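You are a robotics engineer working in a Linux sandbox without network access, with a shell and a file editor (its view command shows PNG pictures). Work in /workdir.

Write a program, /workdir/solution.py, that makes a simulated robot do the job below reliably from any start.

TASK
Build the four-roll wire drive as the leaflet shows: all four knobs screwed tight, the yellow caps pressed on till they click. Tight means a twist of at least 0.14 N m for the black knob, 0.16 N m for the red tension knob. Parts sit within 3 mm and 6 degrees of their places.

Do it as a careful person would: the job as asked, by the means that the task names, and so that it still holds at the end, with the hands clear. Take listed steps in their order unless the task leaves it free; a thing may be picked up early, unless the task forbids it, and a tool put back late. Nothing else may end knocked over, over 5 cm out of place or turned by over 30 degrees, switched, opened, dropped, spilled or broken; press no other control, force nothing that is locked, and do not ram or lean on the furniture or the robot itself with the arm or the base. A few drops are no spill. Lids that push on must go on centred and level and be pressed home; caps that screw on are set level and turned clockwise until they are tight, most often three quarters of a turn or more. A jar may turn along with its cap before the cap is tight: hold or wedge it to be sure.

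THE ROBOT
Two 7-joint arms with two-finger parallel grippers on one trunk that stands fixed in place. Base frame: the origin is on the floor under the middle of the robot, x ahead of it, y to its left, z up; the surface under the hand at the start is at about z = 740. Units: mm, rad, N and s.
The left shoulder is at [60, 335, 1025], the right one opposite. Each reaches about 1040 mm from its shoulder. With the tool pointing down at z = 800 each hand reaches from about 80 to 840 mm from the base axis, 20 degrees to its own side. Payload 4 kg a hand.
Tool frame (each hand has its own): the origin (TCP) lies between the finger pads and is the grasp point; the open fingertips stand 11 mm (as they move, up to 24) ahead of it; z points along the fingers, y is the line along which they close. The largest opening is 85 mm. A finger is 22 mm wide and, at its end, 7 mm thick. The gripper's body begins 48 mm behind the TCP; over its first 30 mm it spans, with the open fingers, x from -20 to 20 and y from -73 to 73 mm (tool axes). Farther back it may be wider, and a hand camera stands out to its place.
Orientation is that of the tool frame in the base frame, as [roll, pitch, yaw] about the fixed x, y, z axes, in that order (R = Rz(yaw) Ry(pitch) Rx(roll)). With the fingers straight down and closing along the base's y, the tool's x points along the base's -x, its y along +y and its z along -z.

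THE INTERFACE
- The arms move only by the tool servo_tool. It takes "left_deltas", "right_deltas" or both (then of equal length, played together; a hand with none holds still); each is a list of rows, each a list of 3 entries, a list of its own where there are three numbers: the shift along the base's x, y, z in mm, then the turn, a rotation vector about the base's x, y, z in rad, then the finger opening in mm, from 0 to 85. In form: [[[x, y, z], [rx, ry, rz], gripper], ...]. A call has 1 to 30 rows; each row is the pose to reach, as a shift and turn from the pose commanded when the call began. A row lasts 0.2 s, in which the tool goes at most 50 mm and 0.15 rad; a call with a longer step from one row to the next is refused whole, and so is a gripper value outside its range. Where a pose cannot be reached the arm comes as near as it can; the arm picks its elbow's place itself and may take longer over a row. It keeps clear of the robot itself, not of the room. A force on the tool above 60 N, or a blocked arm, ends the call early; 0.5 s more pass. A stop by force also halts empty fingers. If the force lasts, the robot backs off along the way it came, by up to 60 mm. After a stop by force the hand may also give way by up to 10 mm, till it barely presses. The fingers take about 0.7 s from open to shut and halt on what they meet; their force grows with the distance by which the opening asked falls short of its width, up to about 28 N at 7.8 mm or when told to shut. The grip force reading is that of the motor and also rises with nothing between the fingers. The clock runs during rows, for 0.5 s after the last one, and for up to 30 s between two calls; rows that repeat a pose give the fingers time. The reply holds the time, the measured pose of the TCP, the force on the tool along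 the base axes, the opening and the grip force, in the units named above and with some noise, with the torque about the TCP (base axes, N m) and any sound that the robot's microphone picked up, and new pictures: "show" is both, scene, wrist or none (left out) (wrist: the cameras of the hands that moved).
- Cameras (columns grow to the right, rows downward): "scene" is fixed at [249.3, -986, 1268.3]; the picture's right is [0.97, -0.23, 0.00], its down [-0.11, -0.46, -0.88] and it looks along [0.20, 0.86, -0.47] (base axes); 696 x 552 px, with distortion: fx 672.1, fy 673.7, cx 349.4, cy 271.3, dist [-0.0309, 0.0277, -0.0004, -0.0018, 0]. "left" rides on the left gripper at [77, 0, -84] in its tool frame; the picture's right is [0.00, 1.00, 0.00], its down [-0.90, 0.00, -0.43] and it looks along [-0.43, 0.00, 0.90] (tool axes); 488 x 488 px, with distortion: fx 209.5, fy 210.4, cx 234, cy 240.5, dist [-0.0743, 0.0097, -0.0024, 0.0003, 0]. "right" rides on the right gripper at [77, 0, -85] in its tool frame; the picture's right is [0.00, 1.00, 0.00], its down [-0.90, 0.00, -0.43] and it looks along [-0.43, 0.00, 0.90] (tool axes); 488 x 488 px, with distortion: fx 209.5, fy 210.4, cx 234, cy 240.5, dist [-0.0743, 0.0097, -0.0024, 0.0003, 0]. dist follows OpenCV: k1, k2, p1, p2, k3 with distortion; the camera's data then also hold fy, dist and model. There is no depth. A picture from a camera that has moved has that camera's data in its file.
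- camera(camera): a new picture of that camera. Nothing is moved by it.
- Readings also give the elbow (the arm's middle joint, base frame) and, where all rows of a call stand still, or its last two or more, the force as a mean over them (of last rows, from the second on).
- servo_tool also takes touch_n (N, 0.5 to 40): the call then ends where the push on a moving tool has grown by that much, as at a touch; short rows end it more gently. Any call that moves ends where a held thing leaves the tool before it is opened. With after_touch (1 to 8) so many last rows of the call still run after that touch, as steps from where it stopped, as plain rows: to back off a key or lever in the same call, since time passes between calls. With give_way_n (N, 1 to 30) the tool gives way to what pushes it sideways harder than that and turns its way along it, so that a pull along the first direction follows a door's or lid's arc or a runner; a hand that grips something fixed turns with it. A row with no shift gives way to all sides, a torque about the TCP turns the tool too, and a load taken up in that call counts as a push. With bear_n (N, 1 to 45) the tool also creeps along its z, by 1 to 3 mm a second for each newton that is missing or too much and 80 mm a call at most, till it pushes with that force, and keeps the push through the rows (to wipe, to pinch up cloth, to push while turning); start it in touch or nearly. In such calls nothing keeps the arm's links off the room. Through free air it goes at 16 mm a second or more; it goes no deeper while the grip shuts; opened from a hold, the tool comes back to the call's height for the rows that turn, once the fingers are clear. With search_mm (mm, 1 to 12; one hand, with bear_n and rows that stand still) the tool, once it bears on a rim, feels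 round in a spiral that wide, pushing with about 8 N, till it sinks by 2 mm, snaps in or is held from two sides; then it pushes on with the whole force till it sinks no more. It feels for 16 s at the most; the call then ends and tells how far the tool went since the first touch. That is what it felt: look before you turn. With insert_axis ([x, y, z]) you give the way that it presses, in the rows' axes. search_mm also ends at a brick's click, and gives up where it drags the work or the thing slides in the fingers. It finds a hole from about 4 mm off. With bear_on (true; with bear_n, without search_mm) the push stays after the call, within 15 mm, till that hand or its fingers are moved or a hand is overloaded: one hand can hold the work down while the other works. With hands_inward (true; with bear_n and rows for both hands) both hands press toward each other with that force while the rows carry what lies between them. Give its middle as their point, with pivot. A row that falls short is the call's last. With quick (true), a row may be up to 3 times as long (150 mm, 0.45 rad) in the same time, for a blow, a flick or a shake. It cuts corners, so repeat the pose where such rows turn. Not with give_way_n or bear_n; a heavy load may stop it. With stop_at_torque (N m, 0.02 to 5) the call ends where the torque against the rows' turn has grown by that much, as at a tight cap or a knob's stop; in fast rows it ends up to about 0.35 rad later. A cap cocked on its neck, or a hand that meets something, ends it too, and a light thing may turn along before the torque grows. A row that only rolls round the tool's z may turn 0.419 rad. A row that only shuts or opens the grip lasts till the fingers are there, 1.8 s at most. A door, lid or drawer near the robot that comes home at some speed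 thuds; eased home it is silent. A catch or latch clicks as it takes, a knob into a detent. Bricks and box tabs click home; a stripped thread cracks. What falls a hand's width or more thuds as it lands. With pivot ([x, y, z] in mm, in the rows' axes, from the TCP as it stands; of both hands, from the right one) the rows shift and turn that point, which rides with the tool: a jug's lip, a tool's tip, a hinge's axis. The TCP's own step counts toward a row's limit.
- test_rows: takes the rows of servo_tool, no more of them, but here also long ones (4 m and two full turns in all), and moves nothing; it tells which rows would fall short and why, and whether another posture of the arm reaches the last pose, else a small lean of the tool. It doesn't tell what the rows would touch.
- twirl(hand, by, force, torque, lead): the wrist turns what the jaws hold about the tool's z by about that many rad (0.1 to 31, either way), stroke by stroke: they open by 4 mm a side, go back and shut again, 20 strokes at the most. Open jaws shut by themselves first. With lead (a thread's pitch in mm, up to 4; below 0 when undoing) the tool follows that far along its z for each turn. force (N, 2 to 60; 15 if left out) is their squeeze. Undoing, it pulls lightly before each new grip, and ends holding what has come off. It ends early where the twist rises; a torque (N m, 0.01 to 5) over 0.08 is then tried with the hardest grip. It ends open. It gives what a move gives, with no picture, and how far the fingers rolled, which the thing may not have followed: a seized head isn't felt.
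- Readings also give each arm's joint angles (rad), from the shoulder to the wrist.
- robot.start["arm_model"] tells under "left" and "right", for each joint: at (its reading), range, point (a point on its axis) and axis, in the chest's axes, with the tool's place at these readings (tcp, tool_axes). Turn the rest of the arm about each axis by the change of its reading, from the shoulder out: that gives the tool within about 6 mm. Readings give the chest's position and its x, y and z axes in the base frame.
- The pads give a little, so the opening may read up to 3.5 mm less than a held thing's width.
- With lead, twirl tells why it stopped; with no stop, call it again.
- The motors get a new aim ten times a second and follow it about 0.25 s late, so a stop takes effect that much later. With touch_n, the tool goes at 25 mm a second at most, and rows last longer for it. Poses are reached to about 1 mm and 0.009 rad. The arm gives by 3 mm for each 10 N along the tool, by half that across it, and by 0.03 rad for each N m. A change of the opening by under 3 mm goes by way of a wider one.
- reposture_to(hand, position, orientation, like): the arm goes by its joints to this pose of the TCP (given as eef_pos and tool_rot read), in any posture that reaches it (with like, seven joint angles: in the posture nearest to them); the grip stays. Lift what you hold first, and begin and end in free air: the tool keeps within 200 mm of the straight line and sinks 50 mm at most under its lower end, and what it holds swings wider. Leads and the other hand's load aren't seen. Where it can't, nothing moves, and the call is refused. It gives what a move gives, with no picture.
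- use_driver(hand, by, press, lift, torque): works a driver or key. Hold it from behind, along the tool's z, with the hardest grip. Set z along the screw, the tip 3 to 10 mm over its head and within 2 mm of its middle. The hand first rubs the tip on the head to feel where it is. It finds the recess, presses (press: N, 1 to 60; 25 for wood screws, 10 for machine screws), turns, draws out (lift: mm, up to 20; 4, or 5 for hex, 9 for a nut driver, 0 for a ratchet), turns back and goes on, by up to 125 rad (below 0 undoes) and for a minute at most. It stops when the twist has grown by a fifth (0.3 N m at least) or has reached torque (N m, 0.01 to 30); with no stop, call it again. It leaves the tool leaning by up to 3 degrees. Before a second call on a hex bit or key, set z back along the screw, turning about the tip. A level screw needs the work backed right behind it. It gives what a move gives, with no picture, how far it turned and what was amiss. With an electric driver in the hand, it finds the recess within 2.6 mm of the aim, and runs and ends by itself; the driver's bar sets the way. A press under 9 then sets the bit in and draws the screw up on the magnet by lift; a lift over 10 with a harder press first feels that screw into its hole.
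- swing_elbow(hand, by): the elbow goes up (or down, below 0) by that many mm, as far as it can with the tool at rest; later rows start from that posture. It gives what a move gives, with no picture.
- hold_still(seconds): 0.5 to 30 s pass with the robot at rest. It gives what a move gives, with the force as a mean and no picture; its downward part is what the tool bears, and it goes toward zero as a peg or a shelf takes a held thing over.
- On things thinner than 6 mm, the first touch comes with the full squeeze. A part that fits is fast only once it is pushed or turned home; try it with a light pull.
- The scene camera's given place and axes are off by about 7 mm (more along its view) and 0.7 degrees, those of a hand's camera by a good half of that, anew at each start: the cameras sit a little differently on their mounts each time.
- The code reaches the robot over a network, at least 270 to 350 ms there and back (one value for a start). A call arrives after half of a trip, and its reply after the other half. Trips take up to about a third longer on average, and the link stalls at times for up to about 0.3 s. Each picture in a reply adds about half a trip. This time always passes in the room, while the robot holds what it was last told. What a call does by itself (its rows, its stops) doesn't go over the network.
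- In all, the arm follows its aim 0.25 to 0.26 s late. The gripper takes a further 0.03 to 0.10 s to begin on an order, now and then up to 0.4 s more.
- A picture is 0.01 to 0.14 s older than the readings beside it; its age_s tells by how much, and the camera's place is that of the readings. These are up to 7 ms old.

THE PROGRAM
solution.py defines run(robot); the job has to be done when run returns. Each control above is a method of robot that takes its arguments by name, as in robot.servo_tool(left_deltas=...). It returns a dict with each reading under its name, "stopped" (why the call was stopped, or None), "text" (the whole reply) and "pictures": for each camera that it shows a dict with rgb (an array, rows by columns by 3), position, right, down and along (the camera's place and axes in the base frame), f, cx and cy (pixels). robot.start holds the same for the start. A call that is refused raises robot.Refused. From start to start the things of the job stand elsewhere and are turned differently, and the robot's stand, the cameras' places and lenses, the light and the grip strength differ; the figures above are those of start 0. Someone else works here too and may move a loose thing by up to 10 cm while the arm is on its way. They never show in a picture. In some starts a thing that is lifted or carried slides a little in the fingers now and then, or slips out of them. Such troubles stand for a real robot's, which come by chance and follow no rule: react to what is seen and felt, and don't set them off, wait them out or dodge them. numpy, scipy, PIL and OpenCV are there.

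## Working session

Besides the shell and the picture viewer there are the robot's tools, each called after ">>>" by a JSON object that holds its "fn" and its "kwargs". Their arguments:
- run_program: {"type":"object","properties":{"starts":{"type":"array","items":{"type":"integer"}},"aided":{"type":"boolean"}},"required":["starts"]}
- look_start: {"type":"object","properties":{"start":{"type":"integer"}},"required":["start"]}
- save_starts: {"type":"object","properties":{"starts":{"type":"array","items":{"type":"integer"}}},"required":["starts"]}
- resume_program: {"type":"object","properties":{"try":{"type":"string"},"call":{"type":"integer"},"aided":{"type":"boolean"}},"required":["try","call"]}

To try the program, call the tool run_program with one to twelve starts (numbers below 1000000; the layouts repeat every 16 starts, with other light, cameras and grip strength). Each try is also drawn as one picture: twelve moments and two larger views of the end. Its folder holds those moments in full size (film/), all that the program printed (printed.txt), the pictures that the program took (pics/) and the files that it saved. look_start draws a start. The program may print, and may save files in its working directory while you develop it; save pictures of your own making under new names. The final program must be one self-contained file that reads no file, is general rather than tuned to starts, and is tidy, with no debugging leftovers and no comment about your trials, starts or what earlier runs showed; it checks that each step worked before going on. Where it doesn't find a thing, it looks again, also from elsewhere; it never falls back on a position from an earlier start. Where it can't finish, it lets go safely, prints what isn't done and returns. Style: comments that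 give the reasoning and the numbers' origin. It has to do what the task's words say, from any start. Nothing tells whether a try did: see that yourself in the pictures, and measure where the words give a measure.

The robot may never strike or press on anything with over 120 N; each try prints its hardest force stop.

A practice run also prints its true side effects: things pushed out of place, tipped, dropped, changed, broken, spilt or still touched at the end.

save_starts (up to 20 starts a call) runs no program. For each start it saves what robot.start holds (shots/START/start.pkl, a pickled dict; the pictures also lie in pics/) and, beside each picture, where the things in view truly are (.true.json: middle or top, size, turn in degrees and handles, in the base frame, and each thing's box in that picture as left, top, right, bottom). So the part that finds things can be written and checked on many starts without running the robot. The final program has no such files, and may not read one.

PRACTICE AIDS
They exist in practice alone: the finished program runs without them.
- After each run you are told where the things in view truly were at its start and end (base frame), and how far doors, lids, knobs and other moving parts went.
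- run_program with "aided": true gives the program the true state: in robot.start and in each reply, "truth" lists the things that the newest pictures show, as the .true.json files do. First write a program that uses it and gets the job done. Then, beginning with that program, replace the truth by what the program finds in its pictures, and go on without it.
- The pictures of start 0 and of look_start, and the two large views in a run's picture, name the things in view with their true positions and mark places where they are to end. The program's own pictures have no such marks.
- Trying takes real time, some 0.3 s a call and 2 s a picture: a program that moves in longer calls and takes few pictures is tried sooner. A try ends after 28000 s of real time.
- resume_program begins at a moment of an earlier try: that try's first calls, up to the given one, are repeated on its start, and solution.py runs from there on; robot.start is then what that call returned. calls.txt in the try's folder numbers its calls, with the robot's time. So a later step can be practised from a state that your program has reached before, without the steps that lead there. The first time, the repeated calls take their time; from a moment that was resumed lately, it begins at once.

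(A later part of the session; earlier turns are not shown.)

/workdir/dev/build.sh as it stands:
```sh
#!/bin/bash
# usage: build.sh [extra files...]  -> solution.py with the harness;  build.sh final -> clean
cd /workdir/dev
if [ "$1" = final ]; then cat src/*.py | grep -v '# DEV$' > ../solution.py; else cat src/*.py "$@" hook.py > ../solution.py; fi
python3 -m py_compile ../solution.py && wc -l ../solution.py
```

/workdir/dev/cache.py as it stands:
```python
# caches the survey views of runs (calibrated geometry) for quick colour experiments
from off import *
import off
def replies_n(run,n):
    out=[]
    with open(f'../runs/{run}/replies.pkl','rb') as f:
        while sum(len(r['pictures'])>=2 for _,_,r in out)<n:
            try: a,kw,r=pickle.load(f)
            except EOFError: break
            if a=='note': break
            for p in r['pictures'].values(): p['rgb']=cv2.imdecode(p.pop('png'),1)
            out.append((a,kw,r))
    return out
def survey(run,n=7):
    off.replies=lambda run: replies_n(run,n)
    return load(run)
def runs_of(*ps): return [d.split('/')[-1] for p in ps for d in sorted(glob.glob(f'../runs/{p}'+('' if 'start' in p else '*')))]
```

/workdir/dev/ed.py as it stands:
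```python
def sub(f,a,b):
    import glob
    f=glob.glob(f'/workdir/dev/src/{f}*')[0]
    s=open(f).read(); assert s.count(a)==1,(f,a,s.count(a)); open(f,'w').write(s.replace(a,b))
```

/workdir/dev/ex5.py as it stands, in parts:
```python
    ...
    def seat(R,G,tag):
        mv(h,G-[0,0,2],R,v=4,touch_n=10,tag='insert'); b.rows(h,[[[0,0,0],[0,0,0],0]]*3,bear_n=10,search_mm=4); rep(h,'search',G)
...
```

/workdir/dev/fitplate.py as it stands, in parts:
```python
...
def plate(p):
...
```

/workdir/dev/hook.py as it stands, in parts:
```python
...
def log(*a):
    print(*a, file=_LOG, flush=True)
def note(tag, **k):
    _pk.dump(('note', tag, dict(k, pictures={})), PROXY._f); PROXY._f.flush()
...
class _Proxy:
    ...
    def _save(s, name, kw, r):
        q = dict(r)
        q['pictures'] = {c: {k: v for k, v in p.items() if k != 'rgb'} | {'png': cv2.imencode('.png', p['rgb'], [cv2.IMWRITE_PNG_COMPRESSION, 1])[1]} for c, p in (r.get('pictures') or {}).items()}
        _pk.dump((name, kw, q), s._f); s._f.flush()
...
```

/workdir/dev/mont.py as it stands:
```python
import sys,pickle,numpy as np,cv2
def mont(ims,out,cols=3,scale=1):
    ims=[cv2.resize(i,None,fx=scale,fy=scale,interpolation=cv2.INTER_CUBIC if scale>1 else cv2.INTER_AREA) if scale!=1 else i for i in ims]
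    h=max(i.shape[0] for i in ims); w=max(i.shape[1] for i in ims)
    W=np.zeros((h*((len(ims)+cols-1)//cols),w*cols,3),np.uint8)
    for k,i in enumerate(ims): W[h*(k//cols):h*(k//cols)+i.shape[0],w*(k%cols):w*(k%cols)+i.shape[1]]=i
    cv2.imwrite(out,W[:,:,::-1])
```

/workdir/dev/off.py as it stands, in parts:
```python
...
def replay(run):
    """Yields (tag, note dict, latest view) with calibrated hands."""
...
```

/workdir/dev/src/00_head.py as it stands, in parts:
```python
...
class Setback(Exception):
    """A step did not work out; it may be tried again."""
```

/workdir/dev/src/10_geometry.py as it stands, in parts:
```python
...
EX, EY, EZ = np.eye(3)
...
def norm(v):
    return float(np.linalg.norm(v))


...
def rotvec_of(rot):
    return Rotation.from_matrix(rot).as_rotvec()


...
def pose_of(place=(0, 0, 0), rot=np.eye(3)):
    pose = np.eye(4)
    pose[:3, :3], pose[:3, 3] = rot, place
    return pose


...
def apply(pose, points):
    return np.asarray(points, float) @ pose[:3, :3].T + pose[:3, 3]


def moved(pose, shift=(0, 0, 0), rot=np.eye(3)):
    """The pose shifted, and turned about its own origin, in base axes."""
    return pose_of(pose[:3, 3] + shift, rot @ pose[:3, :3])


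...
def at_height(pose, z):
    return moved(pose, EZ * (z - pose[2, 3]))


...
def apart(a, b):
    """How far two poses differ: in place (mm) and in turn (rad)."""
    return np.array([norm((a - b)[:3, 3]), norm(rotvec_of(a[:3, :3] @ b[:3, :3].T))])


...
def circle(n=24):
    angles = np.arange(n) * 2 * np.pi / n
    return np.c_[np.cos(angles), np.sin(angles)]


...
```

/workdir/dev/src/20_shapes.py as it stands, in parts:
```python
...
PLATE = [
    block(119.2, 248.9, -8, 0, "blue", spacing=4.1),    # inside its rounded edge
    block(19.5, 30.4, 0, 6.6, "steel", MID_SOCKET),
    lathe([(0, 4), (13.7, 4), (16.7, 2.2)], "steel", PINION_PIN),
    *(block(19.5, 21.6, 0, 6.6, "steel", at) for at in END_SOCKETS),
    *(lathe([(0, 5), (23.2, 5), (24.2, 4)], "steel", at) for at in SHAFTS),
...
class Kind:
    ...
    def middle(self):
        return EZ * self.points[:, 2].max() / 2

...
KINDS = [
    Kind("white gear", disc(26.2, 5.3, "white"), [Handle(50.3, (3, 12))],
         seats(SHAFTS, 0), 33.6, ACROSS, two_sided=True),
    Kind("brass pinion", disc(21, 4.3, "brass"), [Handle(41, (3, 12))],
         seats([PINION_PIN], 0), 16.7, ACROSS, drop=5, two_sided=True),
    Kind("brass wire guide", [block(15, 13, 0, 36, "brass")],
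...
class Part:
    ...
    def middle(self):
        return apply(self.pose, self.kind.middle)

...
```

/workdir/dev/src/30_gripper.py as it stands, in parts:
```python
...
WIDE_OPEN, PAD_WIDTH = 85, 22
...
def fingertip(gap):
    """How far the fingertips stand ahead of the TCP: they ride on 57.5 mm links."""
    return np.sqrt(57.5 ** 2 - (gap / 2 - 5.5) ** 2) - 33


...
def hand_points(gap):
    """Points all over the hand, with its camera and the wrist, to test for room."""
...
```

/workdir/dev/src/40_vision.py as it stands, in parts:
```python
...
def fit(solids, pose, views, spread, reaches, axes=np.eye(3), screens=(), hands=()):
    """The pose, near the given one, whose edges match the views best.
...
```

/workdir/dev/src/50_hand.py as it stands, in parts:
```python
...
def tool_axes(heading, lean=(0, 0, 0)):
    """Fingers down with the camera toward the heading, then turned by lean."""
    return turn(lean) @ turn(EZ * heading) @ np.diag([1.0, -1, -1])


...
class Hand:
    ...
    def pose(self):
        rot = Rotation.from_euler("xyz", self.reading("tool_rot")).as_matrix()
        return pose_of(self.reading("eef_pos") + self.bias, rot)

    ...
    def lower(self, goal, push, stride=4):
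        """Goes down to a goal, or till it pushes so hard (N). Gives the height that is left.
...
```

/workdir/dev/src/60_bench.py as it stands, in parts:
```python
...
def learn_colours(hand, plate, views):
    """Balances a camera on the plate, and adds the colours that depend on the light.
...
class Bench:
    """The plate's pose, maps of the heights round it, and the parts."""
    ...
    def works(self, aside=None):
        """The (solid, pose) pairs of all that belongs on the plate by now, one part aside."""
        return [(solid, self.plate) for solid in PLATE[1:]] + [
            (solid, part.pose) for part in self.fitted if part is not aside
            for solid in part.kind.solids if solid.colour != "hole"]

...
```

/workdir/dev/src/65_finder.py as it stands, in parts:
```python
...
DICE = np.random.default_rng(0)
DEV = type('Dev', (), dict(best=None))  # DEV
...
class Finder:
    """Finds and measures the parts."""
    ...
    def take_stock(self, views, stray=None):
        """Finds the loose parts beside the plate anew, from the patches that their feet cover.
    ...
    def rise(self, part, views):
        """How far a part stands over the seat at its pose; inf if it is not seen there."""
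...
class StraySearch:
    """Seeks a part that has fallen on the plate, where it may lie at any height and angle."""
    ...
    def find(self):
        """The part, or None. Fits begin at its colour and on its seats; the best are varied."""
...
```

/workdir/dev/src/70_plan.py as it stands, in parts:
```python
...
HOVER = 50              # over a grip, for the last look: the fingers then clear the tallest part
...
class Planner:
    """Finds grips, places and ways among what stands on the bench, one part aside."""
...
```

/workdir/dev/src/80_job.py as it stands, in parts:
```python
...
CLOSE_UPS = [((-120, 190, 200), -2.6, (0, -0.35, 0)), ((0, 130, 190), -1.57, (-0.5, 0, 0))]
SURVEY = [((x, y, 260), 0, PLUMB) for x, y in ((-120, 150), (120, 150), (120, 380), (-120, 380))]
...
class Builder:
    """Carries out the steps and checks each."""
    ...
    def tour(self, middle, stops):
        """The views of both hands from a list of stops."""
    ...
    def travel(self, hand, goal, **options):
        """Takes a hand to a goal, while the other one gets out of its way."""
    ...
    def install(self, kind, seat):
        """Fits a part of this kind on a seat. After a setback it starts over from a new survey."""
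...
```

View /workdir/pics/a.png

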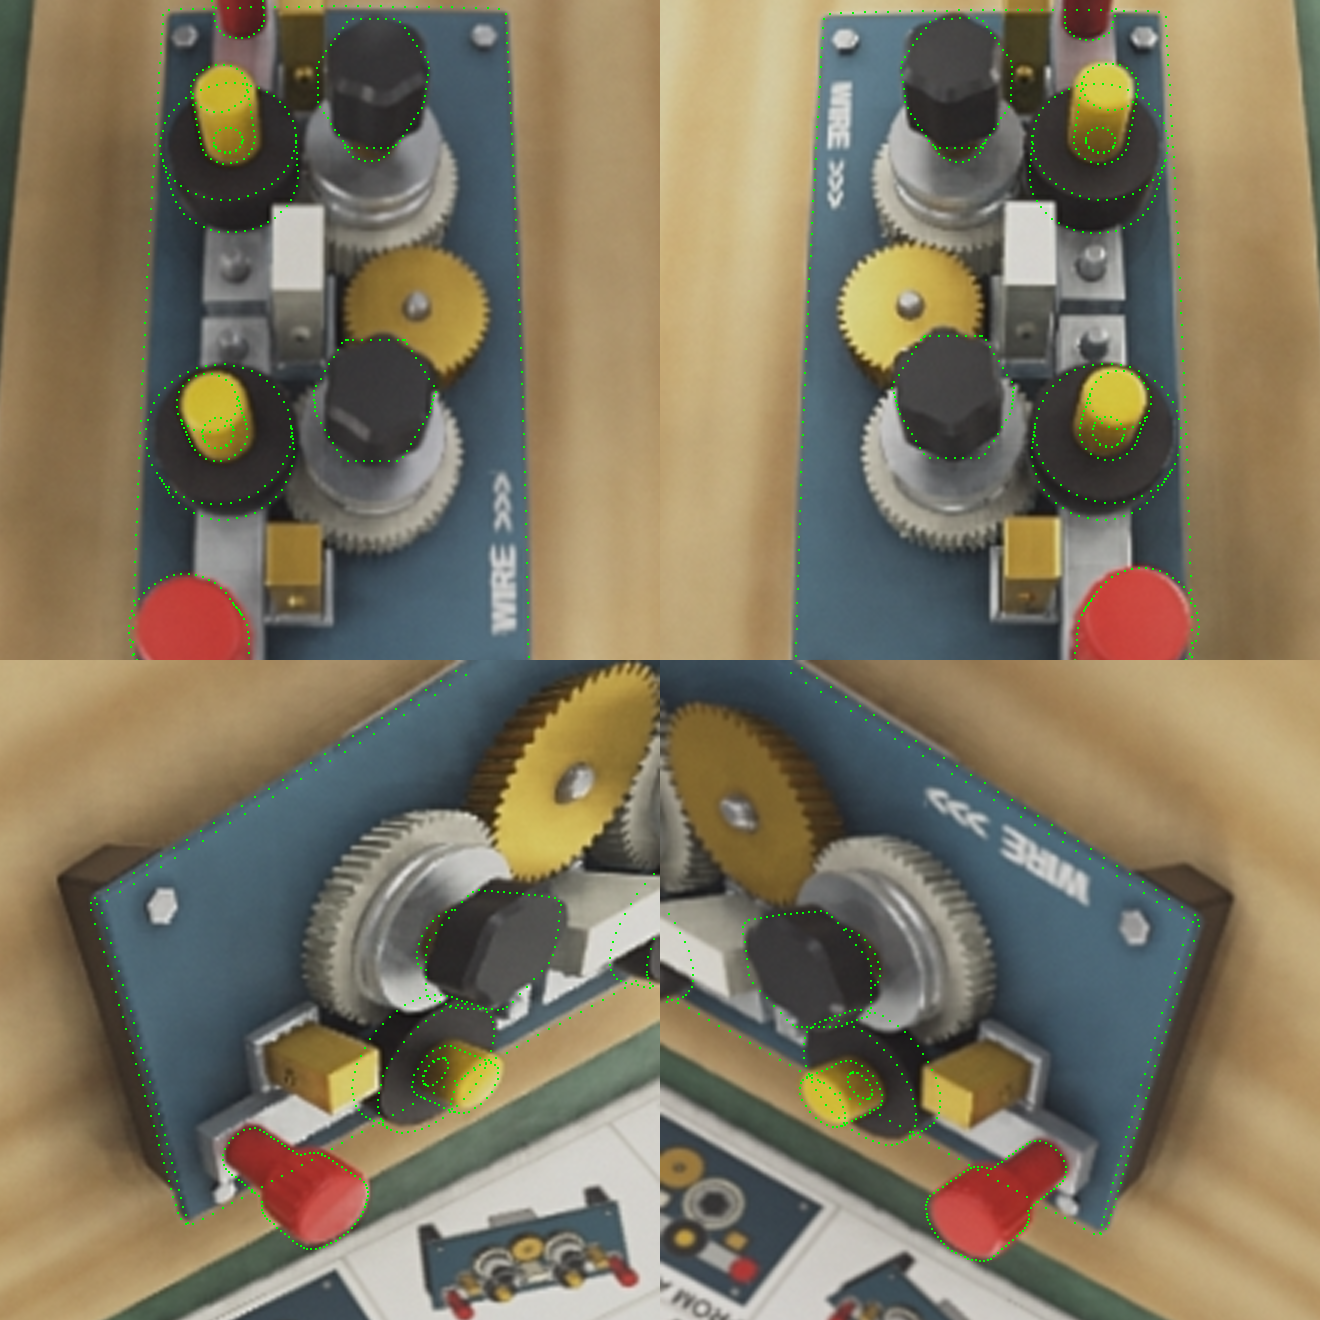

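```bash
cd /workdir/dev; cat src/40_vision.py; cat > t_v.py <<'E'
from off import *
for run in sys.argv[1:]:
    hands,out=replay(run); plate=out[0][1]['plate']; print(run,plate[:3,3],[(h.mount[:3,3].round(1),(rotvec_of(h.mount[:3,:3])*1000).round(1)) for h in hands])
    S=[o for o in out if o[0]=='search'][:1]
    for v in out[0][2][:8]+[x for s in S for x in s[2][-s[1]['count']:][:4]]+out[-1][2][-4:]:
        p=fit(PLATE[:1],plate,[v],(5,5,0,0,0,0),(4,3,2,2)); print('  ',v.call,v.hand.name,v.picture.get('age_s'),(p-plate)[:2,3].round(2))
E
python3 t_v.py 016_start2023 016_start2029
```

```text
# ------------------------------------------------------------------- vision

BLUE = np.array([77, 99, 112.0])    # each camera is balanced to see the plate in this hue

# Colours as measured in balanced pictures: mean and spread of redness, yellowness and
# brightness, and the surfaces that may look so. Metal mirrors the room, black has a sheen.
PALETTE = [
    ((0.16, 0.24, 5.05), (0.04, 0.028, 0.25), dict(wood=1, bench=1)),
    ((0.2, 0.2, 4.45), (0.03, 0.035, 0.2), dict(wood=1, bench=1)),
    ((0.01, 0.24, 4.8), (0.05, 0.025, 0.25), dict(wood=0.5, green=1, bench=1)),
    ((-0.15, 0.24, 4.75), (0.045, 0.035, 0.3), dict(green=1, bench=1)),
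    ((-0.08, 0.16, 4.2), (0.04, 0.04, 0.22), dict(green=1, bench=1)),
    ((-0.22, 0.0, 4.6), (0.05, 0.03, 0.35), dict(blue=1)),
    ((0.22, 0.58, 4.9), (0.1, 0.08, 0.35), dict(brass=1, yellow=0.7)),
    ((0.34, 0.43, 4.2), (0.05, 0.09, 0.22), dict(brass=1, yellow=0.5)),
    ((0.16, 0.9, 5.1), (0.08, 0.12, 0.35), dict(brass=0.7, yellow=1)),
    ((0.02, 0.55, 5.2), (0.05, 0.12, 0.2), dict(brass=0.9, yellow=1)),
    ((-0.01, 0.32, 5.2), (0.035, 0.06, 0.13), dict(brass=0.9, yellow=1)),
    ((0.92, -0.35, 4.25), (0.13, 0.1, 0.35), dict(red=1)),
    ((0.02, 0.06, 5.35), (0.03, 0.028, 0.15), dict(white=1, steel=0.9, pin=0.6)),
    ((0.07, 0.12, 4.8), (0.04, 0.03, 0.28), dict(white=1, steel=0.8, pin=1, black=0.2)),
    ((0.02, 0.02, 5.1), (0.04, 0.03, 0.22), dict(white=0.9, steel=1, pin=1, black=0.3)),
    ((0.05, 0.0, 4.6), (0.045, 0.035, 0.15), dict(white=0.5, steel=1, pin=1, black=0.8)),
    ((0.07, -0.02, 4.1), (0.05, 0.045, 0.22), dict(white=0.2, steel=0.5, pin=1, black=1)),
]
SURFACES = sorted({surface for _, _, surfaces in PALETTE for surface in surfaces} | {"hole"})


def traits(rgb):
    """Redness, yellowness and brightness."""
    r, g, b = np.moveaxis(np.log(np.float32(rgb) + 10), -1, 0)
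    return np.array([r - g, g - b - (r - g) / 2, g])


def sample(image, pixels, how=cv2.INTER_LINEAR):
    grid = np.float32(pixels).reshape(-1, pixels.shape[-2], 2)
    return cv2.remap(image, grid, None, how).reshape(pixels.shape[:-1] + image.shape[2:])


class View:
    """One picture of a hand's camera."""

    def __init__(self, picture, hand):
        self.picture, self.hand, self.gap = picture, hand, round(hand.gap)
        axes = np.column_stack([picture[name] for name in ("right", "down", "along")])
        self.given = pose_of(picture["position"], turn(rotvec_of(axes)))
        self.tool = self.given @ inverse(CAMERA)
        self.focal = np.array([picture["f"], picture["fy"]])
        self.centre = np.array([picture["cx"], picture["cy"]])

    @property
    def pose(self):
        return self.given @ self.hand.mount

    @property
    def eye(self):
        return self.pose[:3, 3]

    def project(self, points):
        """Pixels of base-frame points, by OpenCV's lens model."""
        local = (points - self.eye) @ self.pose[:3, :3]
        x, y = np.clip(local[..., :2] / np.maximum(local[..., 2:], 1), -3, 3).T
        k1, k2, p1, p2, k3 = self.picture["dist"]
        r = x * x + y * y
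        radial = 1 + r * (k1 + r * (k2 + r * k3))
        bent = [x * radial + 2 * p1 * x * y + p2 * (r + 2 * x * x),
                y * radial + 2 * p2 * x * y + p1 * (r + 2 * y * y)]
        return np.array(bent).T * self.focal + self.centre

    def on_level(self, pixels, z):
        """Where the rays through these pixels meet the level z."""
        bent = ((pixels - self.centre) / self.focal).reshape(-1, 1, 2)
        flat = cv2.undistortPoints(bent, np.eye(3), np.array(self.picture["dist"]))[:, 0]
        rays = np.c_[flat, np.ones(len(flat))] @ self.pose[:3, :3].T
        return self.eye + rays * (z - self.eye[2]) / np.minimum(rays[:, 2:], -0.01)

    def fill(self, canvas, points, value, origin=(0, 0)):
        """Paints the convex hull of the points, placed to a sixteenth of a pixel."""
        pixels = np.round((self.project(points) - origin) * 16).astype(np.int32)
        cv2.fillConvexPoly(canvas, cv2.convexHull(pixels), value, cv2.LINE_8, 4)

    @cached_property
    def clear(self):
        """1 where the hand's own fingers do not hide the room."""
        mask = np.ones(self.picture["rgb"].shape[:2], np.uint8)
        for piece in finger_pieces(self.gap):
            self.fill(mask, apply(self.tool, piece), 0)
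        return cv2.erode(mask, np.ones((5, 5)), borderValue=0, borderType=cv2.BORDER_CONSTANT)

    def sees(self, pixels):
        return sample(self.clear, pixels, cv2.INTER_NEAREST) > 0

    @cached_property
    def layers(self):
        """For each surface, how much each pixel looks like it (0 to 255)."""
        seen = traits(self.picture["rgb"] * self.hand.gain)
        likely = np.array([sum(((trait - m) / s) ** 2 for trait, m, s in zip(seen, mean, spread))
                           for mean, spread, _ in self.hand.palette])
        likely = (1 + likely / 4) ** -4     # heavy tails, for the blends along edges
        looks = np.float32([[surfaces.get(surface, 0.7 if surface == "hole" else 0)
                             for _, _, surfaces in self.hand.palette] for surface in SURFACES])
        return np.uint8(np.tensordot(looks, likely / likely.sum(0), 1) * 255)

    def blind_to(self, known):
        """This view without the colours that the known (solid, pose) pairs account for."""
        due = np.zeros_like(self.layers)
        for solid, pose in known:
            self.fill(due[SURFACES.index(solid.colour)], apply(pose, solid.corners), 1)
        explained = np.max(self.layers * ndimage.maximum_filter(due, (1, 3, 3)), 0)
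        view = copy(self)
        view.layers = self.layers - np.minimum(self.layers, explained)
        return view

    def likeness(self, surfaces, pixels):
        """How much the pixels look like the surfaces with these indices (0 to 1)."""
        _, rows, columns = self.layers.shape
        stacked = pixels + np.multiply.outer(surfaces, (0, rows))
        return sample(self.layers.reshape(-1, columns), stacked) / 255


class Edges:
    """Points on the outlines and creases of a shape, as far as a view shows them.

    Screens are (solid, pose) pairs that may stand in the way.
    """

    def __init__(self, solids, pose, view, screens=()):
        eye = apply(inverse(pose), view.eye)
        found = []
        for solid in solids:
            facing = (solid.normals @ eye > solid.offsets)[solid.faces]
            outline = facing[:, 0] != facing[:, 1]
            keep = np.flatnonzero(outline | facing.all(1) & solid.sharp)
            for other in solids:
                if other is not solid:      # an edge vanishes even in front of its own colour
                    t = other.entry(eye, solid.points[keep])
                    keep = keep[np.isinf(t) if other.colour == solid.colour else t > 0.995]
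            found.append((solid.points[keep], solid.tangents[keep], solid.outward[keep],
                          np.full(len(keep), SURFACES.index(solid.colour)), outline[keep]))
        points, tangents, outward, surfaces, outline = map(np.concatenate, zip(*found))
        world = apply(pose, [points, points + 0.1 * tangents, points + 0.1 * outward])
        pixels, ahead, beside = view.project(world)
        normals = unit(ahead - pixels)[:, ::-1] * (1, -1)
        normals *= np.sign(np.sum(normals * (beside - pixels), 1, keepdims=True))
        keep = view.sees(pixels)
        for solid, place in screens:
            back = inverse(place)
            keep &= solid.entry(apply(back, view.eye), apply(back, world[0])) > 0.99
        self.view, self.count = view, keep.sum()
        self.points, self.pixels, self.normals, self.surfaces, self.outline = (
            array[keep] for array in (world[0], pixels, normals, surfaces, outline))

    def pulls(self):
        """By how many pixels each edge moves outward for a mm along each base axis."""
        nudged = self.view.project(self.points + 0.1 * np.eye(3)[:, None])
        return np.sum((nudged - self.pixels) * self.normals, 2).T / 0.1

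    def contrasts(self, shifts):
        """For each shift of the shape, how much its colour falls off across its outline."""
        view, middle = self.view, self.points.mean(0)
        pixels = self.pixels + (view.project(middle + shifts) - view.project(middle))[:, None]
        inner, outer = (view.likeness(self.surfaces, pixels + way * self.normals)
                        for way in (-2, 2))
        return (inner - 0.7 * outer) @ self.outline

    def offsets(self, reach):
        """How far along each normal the picture's edge lies (pixels), and how sure it is."""
        steps = np.arange(-reach - 2, reach + 2.01, 0.5)
        pixels = self.pixels + self.normals * steps[:, None, None]
        rgb = sample(self.view.picture["rgb"], pixels, cv2.INTER_CUBIC) * self.view.hand.gain
        slope = rgb[2:] - rgb[:-2]
        # A change of hue counts for more than one of brightness, which shadows also make.
        strength = np.linalg.norm(slope - 0.6 * slope.mean(2, keepdims=True), axis=2)
        before, here, after = strength[1:-3], strength[2:-2], strength[3:-1]
        own = self.view.likeness(self.surfaces, pixels)
        suits = (0.25 + own[:-6]) * (1.25 - own[6:] * self.outline)
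        near = np.exp(-0.5 * (steps[3:-3, None] / reach) ** 2)
        best = np.argmax(here * suits * near * (here >= np.maximum(before, after)), 0)
        before, here, after, level = (array[best, np.arange(self.count)]
                                      for array in (before, here, after, rgb[3:-3, :, 1]))
        peak = np.clip((before - after) / np.minimum(before - 2 * here + after, -1e-6), -1, 1)
        return steps[3:-3][best] + peak / 4, np.minimum(here / (4 + 0.08 * level), 1)


def shown_edges(solids, pose, views, screens):
    found = (Edges(solids, pose, view, screens) for view in views)
    return [edges for edges in found if edges.count]


def slide(solids, pose, views, shifts, screens=()):
    """The pose, moved by that one of the shifts which suits the colours best."""
    total = sum(edges.contrasts(shifts) for edges in shown_edges(solids, pose, views, screens))
    return moved(pose, shifts[np.argmax(total - 0.01 * np.linalg.norm(shifts, axis=1))])


def fit(solids, pose, views, spread, reaches, axes=np.eye(3), screens=(), hands=()):
    """The pose, near the given one, whose edges match the views best.

    Spread is how far the pose may be off: three shifts and three turns, along
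    the given axes. Each reach (pixels) is one round of searching for edges.
    The camera mounts of the listed hands are fitted along with the pose.
    """
    spread = np.r_[spread, [4, 4, 4, 0.01, 0.01, 0.01] * len(hands)]    # the task's figures
    stiffness = 1 / np.maximum(spread, 1e-5) ** 2
    total = np.zeros(len(spread))
    for reach in reaches:
        middle = apply(pose, solids[0].middle)
        found = []
        for edges in shown_edges(solids, pose, views, screens):
            pulls, view = edges.pulls(), edges.view
            columns = [pulls @ axes, np.cross(edges.points - middle, pulls) @ axes]
            for hand in hands:
                seen = -view.pose[:3, :3] * (hand is view.hand)
                columns += [pulls @ seen, np.cross(edges.points - view.eye, pulls) @ seen]
            found.append((np.hstack(columns), *edges.offsets(reach)))
        if not found:
            break
        slopes, offsets, sure = map(np.concatenate, zip(*found))
        step = np.zeros(len(spread))
        for scale in reach * np.array([1, 0.5, 0.3, 0.2, 0.2, 0.2]):    # outliers fade out
            weighted = slopes.T * sure / (1 + ((offsets - slopes @ step) / scale) ** 2)
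            step = np.linalg.solve(weighted @ slopes + np.diag(stiffness),
                                   weighted @ offsets - stiffness * total)
        total += step
        pose = pose_of(middle + axes @ step[:3], turn(axes @ step[3:6])) @ moved(pose, -middle)
        for hand, change in zip(hands, step[6:].reshape(-1, 6)):
            hand.mount = hand.mount @ pose_of(change[:3], turn(change[3:]))
    return pose


@dataclass(order=True)
class Match:
    """How well a shape at a pose accounts for some views."""
    merit: float    # ranks rivals: the area (mm^2) explained, with a bonus for each edge found
    colour: float   # the share of its area that has its colour
    edges: float    # the share of its edges that the views show
    pose: np.ndarray = field(compare=False)
    kind: Kind = field(compare=False)

    @property
    def good(self):
        return self.colour > 0.4 and self.edges > 0.3 and self.colour + self.edges > 0.9


def bore_sign(pose, view):
    """Above 0 if a view shows the dark bore in the foot of a cap, below 0 if it is missing."""
    sight = unit(apply(inverse(pose), view.eye))
    pixels = view.project(apply(pose, np.outer((-6, -1, 1, 6), unit(np.cross(sight, EZ)))))
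    if sight[2] > -0.3 or not view.sees(pixels).all():
        return 0
    light = np.log(sample(view.picture["rgb"], pixels).sum(1) + 10.0)
    return -sight[2] * (min(light @ (0.5, -0.5, -0.5, 0.5), 0.4) - 0.13)


def judge(kind, pose, views, screens=(), backdrop=None):
    """The Match of a part. Backdrop tells which pixels would show something else without it."""
    solids = kind.solids
    merit, colours, hits = 0, [[0]], [[0]]
    for edges in shown_edges(solids, pose, views, screens):
        view = edges.view
        offsets, sure = edges.offsets(2)
        hits.append(sure * np.exp(-(offsets / 0.9) ** 2))
        corners = view.project(apply(pose, np.vstack([solid.corners for solid in solids])))
        low, high = np.int32(np.clip([corners.min(0) - 1, corners.max(0) + 2], 0, len(view.clear)))
        labels = np.zeros((high - low)[::-1], np.uint8)
        for solid in sorted(solids, key=lambda solid: -norm(apply(pose, solid.middle) - view.eye)):
            if solid.colour != "hole":
                view.fill(labels, apply(pose, solid.corners), SURFACES.index(solid.colour) + 1, low)
        labels *= view.clear[low[1]:high[1], low[0]:high[0]]
        pixels = np.argwhere(labels)[:, ::-1] + low
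        own = view.layers[labels[labels > 0] - 1, pixels[:, 1], pixels[:, 0]] / 255
        colours.append(own)
        telling = backdrop(view, pixels) if backdrop and len(pixels) else True
        area = ((view.eye[2] - BENCH_Z) / view.focal[0]) ** 2      # of a pixel
        merit += area * np.sum(own - np.where(telling, 0.4, 0.75)) + 4 * np.sum(hits[-1] - 0.3)
        if kind.clicks:
            merit += 500 * bore_sign(pose, view)
    return Match(merit / max(len(views), 1), np.concatenate(colours).mean(),
                 np.concatenate(hits).mean(), pose, kind)


016_start2023 [434.46  40.34 799.76] [(array([-0.2, -2.7,  3.1]), array([-3.5, -6. , -3. ])), (array([-2.9,  1.9,  5.6]), array([-1. , -0.6, -7.8]))]
   1 left 0.035 [-0.68  0.05]
   1 right 0.046 [-1.97  0.24]
   2 left 0.036 [-0.02  0.15]
   2 right 0.047 [ 0.06 -0.62]
   3 left 0.047 [0.03 0.46]
   3 right 0.026 [-0.03 -0.14]
   4 left 0.02 [0.46 0.39]
   4 right 0.032 [ 0.63 -0.42]
   13 right 0.031 [-1.53  0.22]
   13 left 0.053 [-0.89  0.4 ]
   14 left 0.029 [-0.05  0.13]
   14 right 0.04 [ 0.06 -0.83]
   406 left 0.033 [-1.23  0.76]
   406 right 0.045 [-1.05 -0.06]
   407 right 0.021 [-2.83  0.84]
   407 left 0.043 [-2.84  1.  ]
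016_start2029 [584.88 -59.34 800.17] [(array([-3.5,  5.3,  4.1]), array([0.2, 1.9, 2.5])), (array([ 2.7,  3.2, -6. ]), array([ 7.4, -4.3, -2. ]))]
   1 left 0.031 [-0.67 -0.18]
   1 right 0.053 [-1.7   0.47]
   2 left 0.046 [0.04 0.19]
   2 right 0.034 [ 0.17 -0.41]
   3 left 0.029 [-0.09  0.24]
   3 right 0.05 [-0.15 -0.44]
   4 left 0.035 [0.78 0.39]
   4 right 0.023 [ 0.98 -0.39]
   13 right 0.05 [-1.61  0.71]
   13 left 0.028 [-0.32 -0.41]
   14 right 0.05 [ 0.28 -0.5 ]
   14 left 0.029 [0.06 0.22]
   345 right 0.045 [ 0.47 -0.34]
   345 left 0.024 [0.65 0.34]
   346 right 0.032 [-1.29  0.93]
   346 left 0.044 [-0.05 -0.09]
```

```bash
cd /workdir/dev; python3 - <<'E'
from ed import sub
sub('65','''        spread = (0.1, 0.1, 5, 0, 0, 0 if kind.period else 0.3)
''','''        aside = 1 if len(views) > 1 else 0.1    # one view cannot tell a shift from a rise
        spread = (aside, aside, 5, 0, 0, 0 if kind.period else 0.3)
''')
E
cat > t_fin.py <<'E'
from off import *
from cache import runs_of
for run in runs_of(*sys.argv[1:]):
    if '\nfinal' not in open(f'../runs/{run}/log.txt').read(): continue
    hands,out=replay(run); B=Bench(out[0][1]['plate'],out[0][2][2:]); F=Finder(B)
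    B.fitted=[Part(k,B.plate@s) for k in KINDS for s in k.seats]
    for tag,n,v in out:
        if tag=='placed': min((p for p in B.fitted if p.kind is KINDS[n['kind']]),key=lambda p:apart(p.pose,n['pose'])[0]).pose=n['pose']
    vs=out[-1][2][-4:]
    r=np.array([(F.rise(p,vs),DEV.best.colour,DEV.best.edges,norm((DEV.best.pose-p.pose)[:2,3])) for p in B.fitted])
    print(run,'rise',r[:,0].min().round(1),r[:,0].max().round(1),'col',r[:,1].min().round(2),'edge',r[:,2].min().round(2),'sum',r[:,1:3].sum(1).min().round(2),r[:,1:3].sum(1).argmin(),'xy',r[:,3].max().round(1))
E
python3 t_fin.py 014 > o1.txt & python3 t_fin.py 015 016 >o2.txt; wait; cat o1.txt o2.txt
```

```text
014_start1000 rise -0.3 0.7 col 0.55 edge 0.57 sum 1.17 7 xy 1.2
014_start1001 rise -0.3 0.6 col 0.54 edge 0.54 sum 1.14 6 xy 1.1
014_start1002 rise -0.4 0.4 col 0.54 edge 0.5 sum 1.14 11 xy 0.9
014_start1003 rise -0.6 0.5 col 0.53 edge 0.58 sum 1.14 1 xy 1.1
014_start1004 rise -0.5 0.4 col 0.54 edge 0.58 sum 1.19 1 xy 1.9
014_start1022 rise -0.5 0.5 col 0.54 edge 0.56 sum 1.15 0 xy 2.1
014_start1023 rise -0.6 0.4 col 0.55 edge 0.57 sum 1.2 1 xy 1.0
014_start1028 rise -0.3 0.8 col 0.54 edge 0.57 sum 1.2 11 xy 1.0
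014_start1058 rise -0.5 0.5 col 0.55 edge 0.51 sum 1.15 11 xy 1.1
014_start13 rise -0.4 0.6 col 0.54 edge 0.51 sum 1.16 1 xy 1.3
015_start2009 rise -0.8 0.6 col 0.55 edge 0.52 sum 1.13 1 xy 1.1
015_start2012 rise -0.8 0.7 col 0.54 edge 0.52 sum 1.15 10 xy 1.8
016_start2016 rise -0.2 0.7 col 0.55 edge 0.51 sum 1.17 0 xy 1.1
016_start2023 rise -0.7 0.6 col 0.54 edge 0.54 sum 1.11 0 xy 2.1
016_start2029 rise -0.2 0.9 col 0.53 edge 0.55 sum 1.17 1 xy 1.1
```

```bash
cd /workdir/dev; cp -r src src_v016; python3 - <<'E'
from ed import sub
sub('70','''        if options:
            return min(options)
        raise Setback("there is no room to grip it")
''','''        return min(options, default=None)

    def sweep(self, part):
        """From where to where the closed fingers can push a part aside, low down and into the open.

        Chance decides between near equals, so that a way that fails is not taken for ever.
        """
        points, found = apply(part.pose, part.kind.points), []
        for way in np.c_[circle(12), np.zeros(12)]:
            behind = ((points - part.middle) @ way).min() - PAD_WIDTH
            poses = [pose_of(part.middle + way * (behind + step) + EZ * fingertip(0), tool_axes(0))
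                     for step in np.linspace(0, 45, 10)]
            lift = 2 + max(self.lift(pose, hand_points(0), 2) for pose in poses)
            if part.middle[2] + lift < points[:, 2].max() - 3:
                climb = self.lift(pose_of(way * 30), points, 2)
                ends = [moved(pose, EZ * lift) for pose in (poses[0], poses[-1])]
                found.append((lift + climb + DICE.normal(0, 4), ends))
        if not found:
            raise Setback("there is no room for the fingers round it")
        return min(found, key=first)[1]
''')
sub('70','''        """The next move for a part: to its seat, else upright to a spot from which that works.

        A part that stands on its head is laid on its side first, since the hand
        cannot lean by much more than 60 degrees over the bench.
''','''        """The next move for a part: to its seat, else upright to a spot from which that works.

        A part that stands on its head is laid on its side first, since the hand cannot
        lean by much more than 60 degrees over the bench. None if it cannot be gripped.
''')
sub('80','''    def approach(self, part, seat, failed):
        """Takes a hand over a part and measures it from there. Gives the move that grips it."""
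        move = Planner(self.bench, part).plan(part, seat, self.hands, failed)
''','''    def nearer_hand(self, pose):
        return self.hands[int(pose[1, 3] < 0)]

    def plan(self, part, seat, failed):
        """The next move for a part. Where it cannot be gripped, it is gently pushed aside."""
        planner = Planner(self.bench, part)
        move = planner.plan(part, seat, self.hands, failed)
        if move:
            return move
        start, end = planner.sweep(part)
        log('SWEEP', start[:3, 3].round(), end[:3, 3].round())  # DEV
        hand = self.nearer_hand(start)
        hand.opening = 0
        self.travel(hand, moved(start, EZ * HOVER))
        hand.lower(start, 8, stride=10)
        hand.move(end, 4, touch_n=5)
        raise Setback("there was no room to grip it")

    def approach(self, part, seat, failed):
        """Takes a hand over a part and measures it from there. Gives the move that grips it."""
        move = self.plan(part, seat, failed)
''')
sub('80','''            move = Planner(self.bench, part).plan(part, seat, self.hands, failed)
''','''            move = self.plan(part, seat, failed)
''')
sub('80','''self.hands[int(seat[1, 3] < 0)]''','''self.nearer_hand(seat)''')
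E
cat > mkres.py <<'E'
"""mkres.py RUN NFITTED NMORE -> ex11.py: continues a recorded run's job from a resume."""
from off import *
hands,out=replay(sys.argv[1]); n,more=map(int,sys.argv[2:4])
open('ex11.py','w').write(f'''
LIMIT = 3000
def calibrate(hands, plate, views):
    plate = np.array({out[0][1]['plate'].tolist()})
    for hand, m in zip(hands, {[h.mount.tolist() for h in hands]}):
        hand.mount = np.array(m); learn_colours(hand, plate, [v for v in views if v.hand is hand])
    return plate
def _build(self):
    plate = np.array({out[0][1]['plate'].tolist()})
    for h in self.hands: h.move(at_height(h.aim, 1000))
    views = self.tour(plate[:3, 3], CLOSE_UPS + SURVEY)
    self.bench = Bench(calibrate(self.hands, plate, views), views); self.finder = Finder(self.bench)
    note('bench', plate=self.bench.plate, cams=[(h.mount, h.gain, h.palette) for h in self.hands])
    order = [(k, plate @ s) for k in KINDS for s in k.seats]
    self.bench.fitted = [Part(*o) for o in order[:{n}]]
    self.finder.take_stock(views, StraySearch(self.bench, order[{n}][0], views).find())
    for o in order[{n}:{n+more}]: self.install(*o)
Builder.build = _build
_run0 = run
def run(robot):
    still = [[[0, 0, 0], [0, 0, 0], 20]]
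    robot.start = robot.servo_tool(left_deltas=still, right_deltas=still, show='wrist')
    robot._f.seek(0); robot._f.truncate(); robot._save('start', {{}}, robot.start); robot._n = 0
    _run0(robot)
''')
E
python3 mkres.py 016_start2021 5 1; ./build.sh ex11.py; grep -B1 "^DROP " ../runs/016_start2021/log.txt | cut -c1-60
```

```text
1988 ../solution.py
  12 61.5s/116 L 4 {'show': 'wrist'} [424.0, 33.3, 865.0] F 
DROP [ 34. 110.  47.] [([28.0, 188.0, -44.0], 180), ([-111.0
--
  40 176.8s/290 L 4 {'show': 'wrist'} [409.6, -12.7, 861.0] 
DROP [41. 22. 47.] [([47.0, 24.0, 15.0], 30)]
--
  76 310.6s/542 L 4 {'show': 'wrist'} [444.7, -11.4, 862.4] 
DROP [ 4. -7. 58.] [([18.0, -3.0, 17.0], 64)]
```

>>> {"fn": "resume_program", "kwargs": {"try": "016_start2021", "call": 76, "aided": true}}

```text
start 2021: the program ran to its end; ended at 807 s after 84 calls; force stops 0; side effects: none; picture: runs/020_start2021/film.png
truly, at the start (base frame, mm): brass pinion middle [553.0, 37.0, 756.0], turned 51.0 degrees; white wire guide middle [263.0, -230.0, 768.0], turned 110.0 degrees; white gear middle [576.0, 261.0, 754.0], turned 132.0 degrees; grooved drive roll middle [246.0, 311.0, 756.0], turned 38.0 degrees; pressure arm middle [525.0, 407.0, 764.0], turned 106.0 degrees; black pressure roll middle [391.0, 396.0, 751.0], turned -94.0 degrees; brass wire guide middle [425.0, 155.0, 768.0], turned -108.0 degrees; white gear middle [324.0, -221.0, 756.0], turned 58.0 degrees; grooved drive roll middle [406.0, -433.0, 746.0], turned 66.0 degrees; pressure arm middle [491.0, -379.0, 767.0], turned 54.0 degrees; black pressure roll middle [324.0, -365.0, 756.0], turned 88.0 degrees; brass wire guide middle [252.0, -68.0, 768.0], turned -117.0 degrees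; black knob middle [593.0, -27.0, 753.0], turned -92.0 degrees; yellow axle cap middle [279.0, -9.0, 758.0], turned 17.0 degrees; red tension knob middle [418.0, 338.0, 773.0], turned -167.0 degrees; black knob middle [403.0, -241.0, 762.0], turned -163.0 degrees
truly, at the end (base frame, mm): brass pinion middle [411.0, -10.0, 806.0], turned 105.0 degrees; white wire guide middle [445.0, -10.0, 818.0], turned 90.0 degrees; white gear middle [424.0, 35.0, 806.0], turned -146.0 degrees; grooved drive roll middle [246.0, 311.0, 756.0], turned 38.0 degrees; pressure arm middle [525.0, 407.0, 764.0], turned 106.0 degrees; black pressure roll middle [391.0, 396.0, 751.0], turned -94.0 degrees; brass wire guide middle [445.0, 72.0, 818.0], turned -90.0 degrees; white gear middle [425.0, -55.0, 806.0], turned 88.0 degrees; grooved drive roll middle [406.0, -433.0, 746.0], turned 66.0 degrees; pressure arm middle [491.0, -380.0, 767.0], turned 54.0 degrees; black pressure roll middle [324.0, -365.0, 756.0], turned 88.0 degrees; brass wire guide middle [445.0, -92.0, 818.0], turned -90.0 degrees; black knob middle [593.0, -27.0, 753.0], turned -92.0 degrees; red tension knob middle [418.0, 338.0, 773.0], turned -167.0 degrees; black knob middle [403.0, -241.0, 762.0], turned -163.0 degrees; red tension knob middle [553.0, -299.0, 773.0], turned 87.0 degrees
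white wire guide: there was no room to grip it
white wire guide: there was no room to grip it
white wire guide: there was no room to grip it
white wire guide: there was no room to grip it
Not done: 2 x pressure arm not fitted; 2 x grooved drive roll not fitted; 2 x black pressure roll not fitted; 2 x yellow axle cap not fitted; 2 x black knob not fitted; 2 x red tension knob not fitted.
```

```bash
cd /workdir/dev; cut -c1-200 ../runs/020_start2021/log.txt | grep -v "g 8[45]" | head -70; python3 mkres.py 016_start2020 8 1; ./build.sh ex11.py
```

```text
  1 312.4s/4 L 1 {'show': 'wrist'} [444.8, -11.3, 862.5] F [-0.09, 0.09, -0.11] Tz 0.0 g 20.3 0.0 j [-0.6, 1.5, 0.5, 1.0, 0.5]  
  1 312.4s/4 R 1 {'show': 'wrist'} [259.9, -600.8, 997.4] F [0.04, -0.15, -0.08] Tz 0.0 g 20.0 0.0 j [0.6, 1.9, -0.1, 1.1, 1.1]  
===== white wire guide [445.   -9.8 800.2]
SWEEP [491.   9. 845.] [452. -13. 845.]
  9 364.6s/97 L 19  [491.8, 8.6, 892.1] F [0.2, -0.07, -0.36] Tz -0.03 g 0.1 24.1 j [-0.6, 1.4, 0.4, 1.1, -1.0]  
  10 367.5s/103 L 7 {'touch_n': 8} [491.3, 9.2, 844.2] F [0.2, -0.8, -1.1] Tz -0.01 g 0.1 24.0 j [-0.5, 1.4, 0.4, 1.0, -1.0]  
  11 369.7s/107 L 13 {'touch_n': 5} [480.0, 1.7, 846.1] F [1.4, 0.8, 0.7] Tz -0.01 g 0.1 24.0 j [-0.5, 1.5, 0.4, 1.0, -1.0] ["stopped in row 7 (left hand): the force on the tool changed by as much as 
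SETBACK there was no room to grip it
===== white wire guide [445.   -9.8 800.2]
  12 371.9s/114 L 6 {'show': 'wrist'} [480.2, 1.5, 885.6] F [0.3, 0.5, -0.2] Tz 0.03 g 8.1 0.0 j [-0.5, 1.4, 0.4, 1.1, -1.0]  
  16 392.8s/148 L reposture_to {'like': [-0.94, 0.12, 0, 1.89, 0, 1.13, 0.94], 'position': [259.2, 600.4, 998.1], 'orientation': [3.14, 0.0, -0.005]} [259.1, 600.4, 998.2] F [-0.8, 0.5, 0.6] Tz -0.01 
STRAY [452.1 -17.1 818.7] 2.02 588 TRUE guide d=[-0.1  0.1 -0.7] tilt 64 yaw 80.0
stock 18 []
SWEEP [414.   5. 845.] [453. -18. 845.]
  21 436.8s/231 L 18  [415.3, 5.9, 895.4] F [-0.11, -0.11, -0.09] Tz -0.02 g 0.1 21.5 j [-0.7, 1.6, 0.5, 1.0, -1.1]  
  22 439.7s/234 L 7 {'touch_n': 8} [414.3, 5.7, 846.5] F [0.4, 0.0, 0.7] Tz 0.01 g 0.1 22.2 j [-0.6, 1.7, 0.5, 0.9, -1.2]  
  23 442.6s/241 L 13 {'touch_n': 5} [438.7, -9.4, 847.1] F [-0.7, 0.7, 2.4] Tz 0.0 g 0.1 21.7 j [-0.6, 1.6, 0.5, 1.0, -1.1] ["stopped in row 10 (left hand): the force on the tool changed by as much as
SETBACK there was no room to grip it
===== white wire guide [445.   -9.8 800.2]
  24 444.9s/249 L 6 {'show': 'wrist'} [438.7, -9.9, 885.3] F [-0.2, -0.3, 0.6] Tz -0.03 g 7.9 0.1 j [-0.6, 1.5, 0.5, 1.1, -1.1]  
  28 466.1s/285 L reposture_to {'like': [-0.94, 0.12, 0, 1.89, 0, 1.13, 0.94], 'position': [260.3, 600.1, 999.7], 'orientation': [-3.138, -0.002, -0.003]} [260.4, 600.0, 999.3] F [-0.2, 0.2, 0.0] Tz 0
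STRAY [452.3 -16.3 818.5] 1.11 530 TRUE guide d=[-0.3 -0.7 -0.5] tilt 64 yaw 81.0
stock 17 ['black pressure roll']
STRAY [452.3 -16.3 818.5] 1.11 530 TRUE guide d=[-0.3 -0.7 -0.5] tilt 64 yaw 81.0
stock 17 ['black pressure roll']
SWEEP [431.  20. 851.] [454. -19. 851.]
  37 551.6s/451 L 18  [429.6, 18.4, 899.3] F [0.01, -0.49, -0.31] Tz 0.02 g 0.0 24.0 j [-1.0, 1.6, 0.7, 1.2, -1.3]  
  38 554.6s/456 L 7 {'touch_n': 8} [430.0, 20.4, 851.0] F [-0.2, 0.4, -0.7] Tz 0.04 g 0.0 24.2 j [-0.9, 1.6, 0.7, 1.1, -1.3]  
  39 557.7s/463 L 13 {'touch_n': 5} [448.8, -8.2, 851.5] F [-0.4, 0.7, 0.4] Tz -0.01 g 0.0 24.0 j [-0.9, 1.5, 0.7, 1.1, -1.3] ["stopped in row 11 (left hand): the force on the tool changed by as much 
SETBACK there was no room to grip it
===== white wire guide [445.   -9.8 800.2]
  40 560.0s/472 L 6 {'show': 'wrist'} [448.3, -9.5, 891.2] F [0.4, -0.7, -0.3] Tz 0.0 g 7.8 0.0 j [-0.9, 1.5, 0.7, 1.2, -1.2]  
  41 566.5s/482 R reposture_to {'like': [-0.94, 0.12, 0, 1.89, 0, 1.13, 0.94], 'position': [257.8, -599.1, 999.4], 'orientation': [-3.136, 0.0, 0.0]} [258.2, -599.1, 999.2] F [0.6, 0.2, 0.0] Tz -0.04 
  45 588.4s/519 L reposture_to {'like': [-0.94, 0.12, 0, 1.89, 0, 1.13, 0.94], 'position': [258.8, 596.8, 1001.1], 'orientation': [-3.141, 0.002, -0.004]} [259.2, 596.9, 1000.9] F [0.6, 0.2, -0.5] Tz 
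STRAY [452.4 -14.5 818. ] 1.11 388 TRUE guide d=[-0.4 -0.5 -0. ] tilt 64 yaw 82.0
stock 18 []
SWEEP [452.  21. 845.] [452. -24. 845.]
  50 631.7s/601 L 19  [451.1, 21.1, 896.6] F [0.2, -0.01, -0.17] Tz 0.0 g 0.0 23.6 j [-1.9, 1.5, -0.9, 1.4, 0.1]  
  51 634.7s/606 L 7 {'touch_n': 8} [453.3, 21.9, 845.6] F [0.6, -0.7, 0.4] Tz -0.03 g 0.0 24.0 j [-1.9, 1.6, -1.0, 1.3, 0.1]  
  52 637.4s/614 L 13 {'touch_n': 5} [452.5, -3.7, 845.8] F [-0.7, 1.3, 0.6] Tz 0.02 g 0.0 24.5 j [-1.9, 1.5, -1.0, 1.3, 0.1] ["stopped in row 9 (left hand): the force on the tool changed by as much as
SETBACK there was no room to grip it
===== white wire guide [445.   -9.8 800.2]
  53 639.6s/622 L 6 {'show': 'wrist'} [452.7, -4.0, 884.1] F [1.1, -0.8, 0.4] Tz 0.04 g 7.8 0.2 j [-1.9, 1.5, -0.9, 1.4, 0.0]  
  54 644.5s/628 L 19  [259.3, 600.2, 999.3] F [-0.22, -0.04, 0.2] Tz -0.04 g 7.8 0.1 j [-1.7, 1.9, -0.4, 1.3, 1.5]  
  55 650.9s/634 L reposture_to {'like': [-0.94, 0.12, 0, 1.89, 0, 1.13, 0.94], 'position': [259.3, 600.2, 999.3], 'orientation': [-3.142, 0.0, 0.002]} [259.3, 599.9, 999.1] F [-0.2, -0.3, -0.5] Tz 0.0
STRAY [450.5 -26.6 822.3] 1.23 328 TRUE guide d=[-0.5 -0.4 -0.3] tilt 71 yaw 76.0
stock 18 []
plan left 103 False part [450.5 -26.6 822.3] 1.23 to [ 485. -200.  793.] [656.86  -0.57  -0.26   1.56   0.26] [570.45  -1.2    1.16   0.8    2.08]
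  62 710.6s/740 L 19 {'show': 'wrist'} [469.5, -18.9, 898.4] F [0.14, -0.16, 0.42] Tz -0.03 g 36.4 0.1 j [-0.5, 0.9, 0.1, 1.6, -0.5]  
seen [450.5 -26.5 822.2] 1.24 score 0.73 0.72 TRUE guide d=[-0.5 -0.5 -0.2] tilt 71 yaw 76.0
  63 714.2s/745 L 7 {'touch_n': 12} [468.7, -27.8, 849.3] F [0.3, 0.3, -0.3] Tz 0.04 g 36.4 0.1 j [-0.5, 0.9, 0.1, 1.6, -0.5]  
  64 715.5s/748 L 1  [468.8, -27.8, 849.3] F [0.0, -0.11, 0.1] Tz -0.02 g 23.9 30.0 j [-0.5, 0.9, 0.1, 1.6, -0.5]  
  65 720.4s/758 L 20 {'show': 'wrist'} [485.1, -200.3, 814.3] F [0.6, 0.3, -0.2] Tz -0.01 g 23.9 30.3 j [0.3, 1.4, 0.9, 0.7, -1.9]  
held [ 0.29  0.02 -0.02  0.87] [-0.07  0.51 -0.02  0.88]  TRUE guide d=[-0.  -0.1 -0.8] tilt 2 yaw 91.0
  66 722.9s/764 L 7 {'touch_n': 5} [485.2, -199.6, 794.1] F [-0.7, -0.3, 0.5] Tz -0.01 g 23.9 30.3 j [0.3, 1.4, 0.9, 0.6, -2.0]  
  67 725.1s/769 L 6 {'show': 'wrist'} [484.6, -200.3, 833.3] F [0.2, -1.0, -0.2] Tz -0.01 g 32.5 0.0 j [0.3, 1.4, 0.9, 0.7, -1.9]  
down [ 505.6 -199.4  769. ] 0.0 TRUE guide d=[-0.6  0.4 -1. ] tilt 0 yaw 91.0
===== white wire guide [445.   -9.8 800.2]
  68 727.6s/773 L 6 {'show': 'wrist'} [484.9, -200.3, 874.1] F [0.8, 0.9, 0.1] Tz 0.01 g 40.9 0.0 j [0.3, 1.4, 0.9, 0.8, -1.8]  
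stock 18 []
plan right 36 True part [ 505.2 -199.3  768.2] 0.0 to [445. -10. 846.] [471.45   0.29  -0.     0.68  -1.85] [518.67   0.7   -0.     0.88  -2.27]
  75 785.5s/870 R 20 {'show': 'wrist'} [504.5, -199.4, 845.3] F [0.07, 0.24, 0.21] Tz -0.01 g 24.6 0.0 j [0.3, 1.7, -0.2, 0.8, -1.7]  
seen [ 505.8 -199.4  768.2] 0.0 score 0.95 0.76 TRUE guide d=[-0.8  0.4 -0.2] tilt 0 yaw 91.0
  76 789.0s/875 R 7 {'touch_n': 12} [504.2, -199.9, 795.7] F [0.3, 0.5, 0.0] Tz 0.02 g 24.6 0.1 j [0.2, 1.8, -0.2, 0.7, -1.6]  
  77 790.3s/877 R 1  [504.2, -200.0, 795.7] F [0.11, -0.33, -0.29] Tz 0.0 g 12.9 30.1 j [0.2, 1.8, -0.2, 0.7, -1.6]  
  78 793.7s/884 R 13 {'show': 'wrist'} [443.5, -9.4, 863.8] F [0.4, 0.1, -0.5] Tz 0.0 g 12.9 29.8 j [0.3, 1.6, -0.2, 0.9, -2.1]  
held [-0.51  0.   -0.01  0.84] [-0.51 -0.04 -0.01  0.85]  TRUE guide d=[-0.6 -0.8 -0.3] tilt 0 yaw 90.0
  79 795.2s/887 R 2  [444.3, -9.9, 857.4] F [-0.2, -0.1, 0.2] Tz 0.03 g 12.9 29.5 j [0.3, 1.6, -0.2, 0.9, -2.1]  
  80 797.1s/890 R 5 {'touch_n': 7} [444.7, -10.1, 845.9] F [1.1, -0.2, 3.2] Tz 0.02 g 12.9 29.9 j [0.3, 1.6, -0.2, 0.9, -2.1]  
left 0.2
1988 ../solution.py
```

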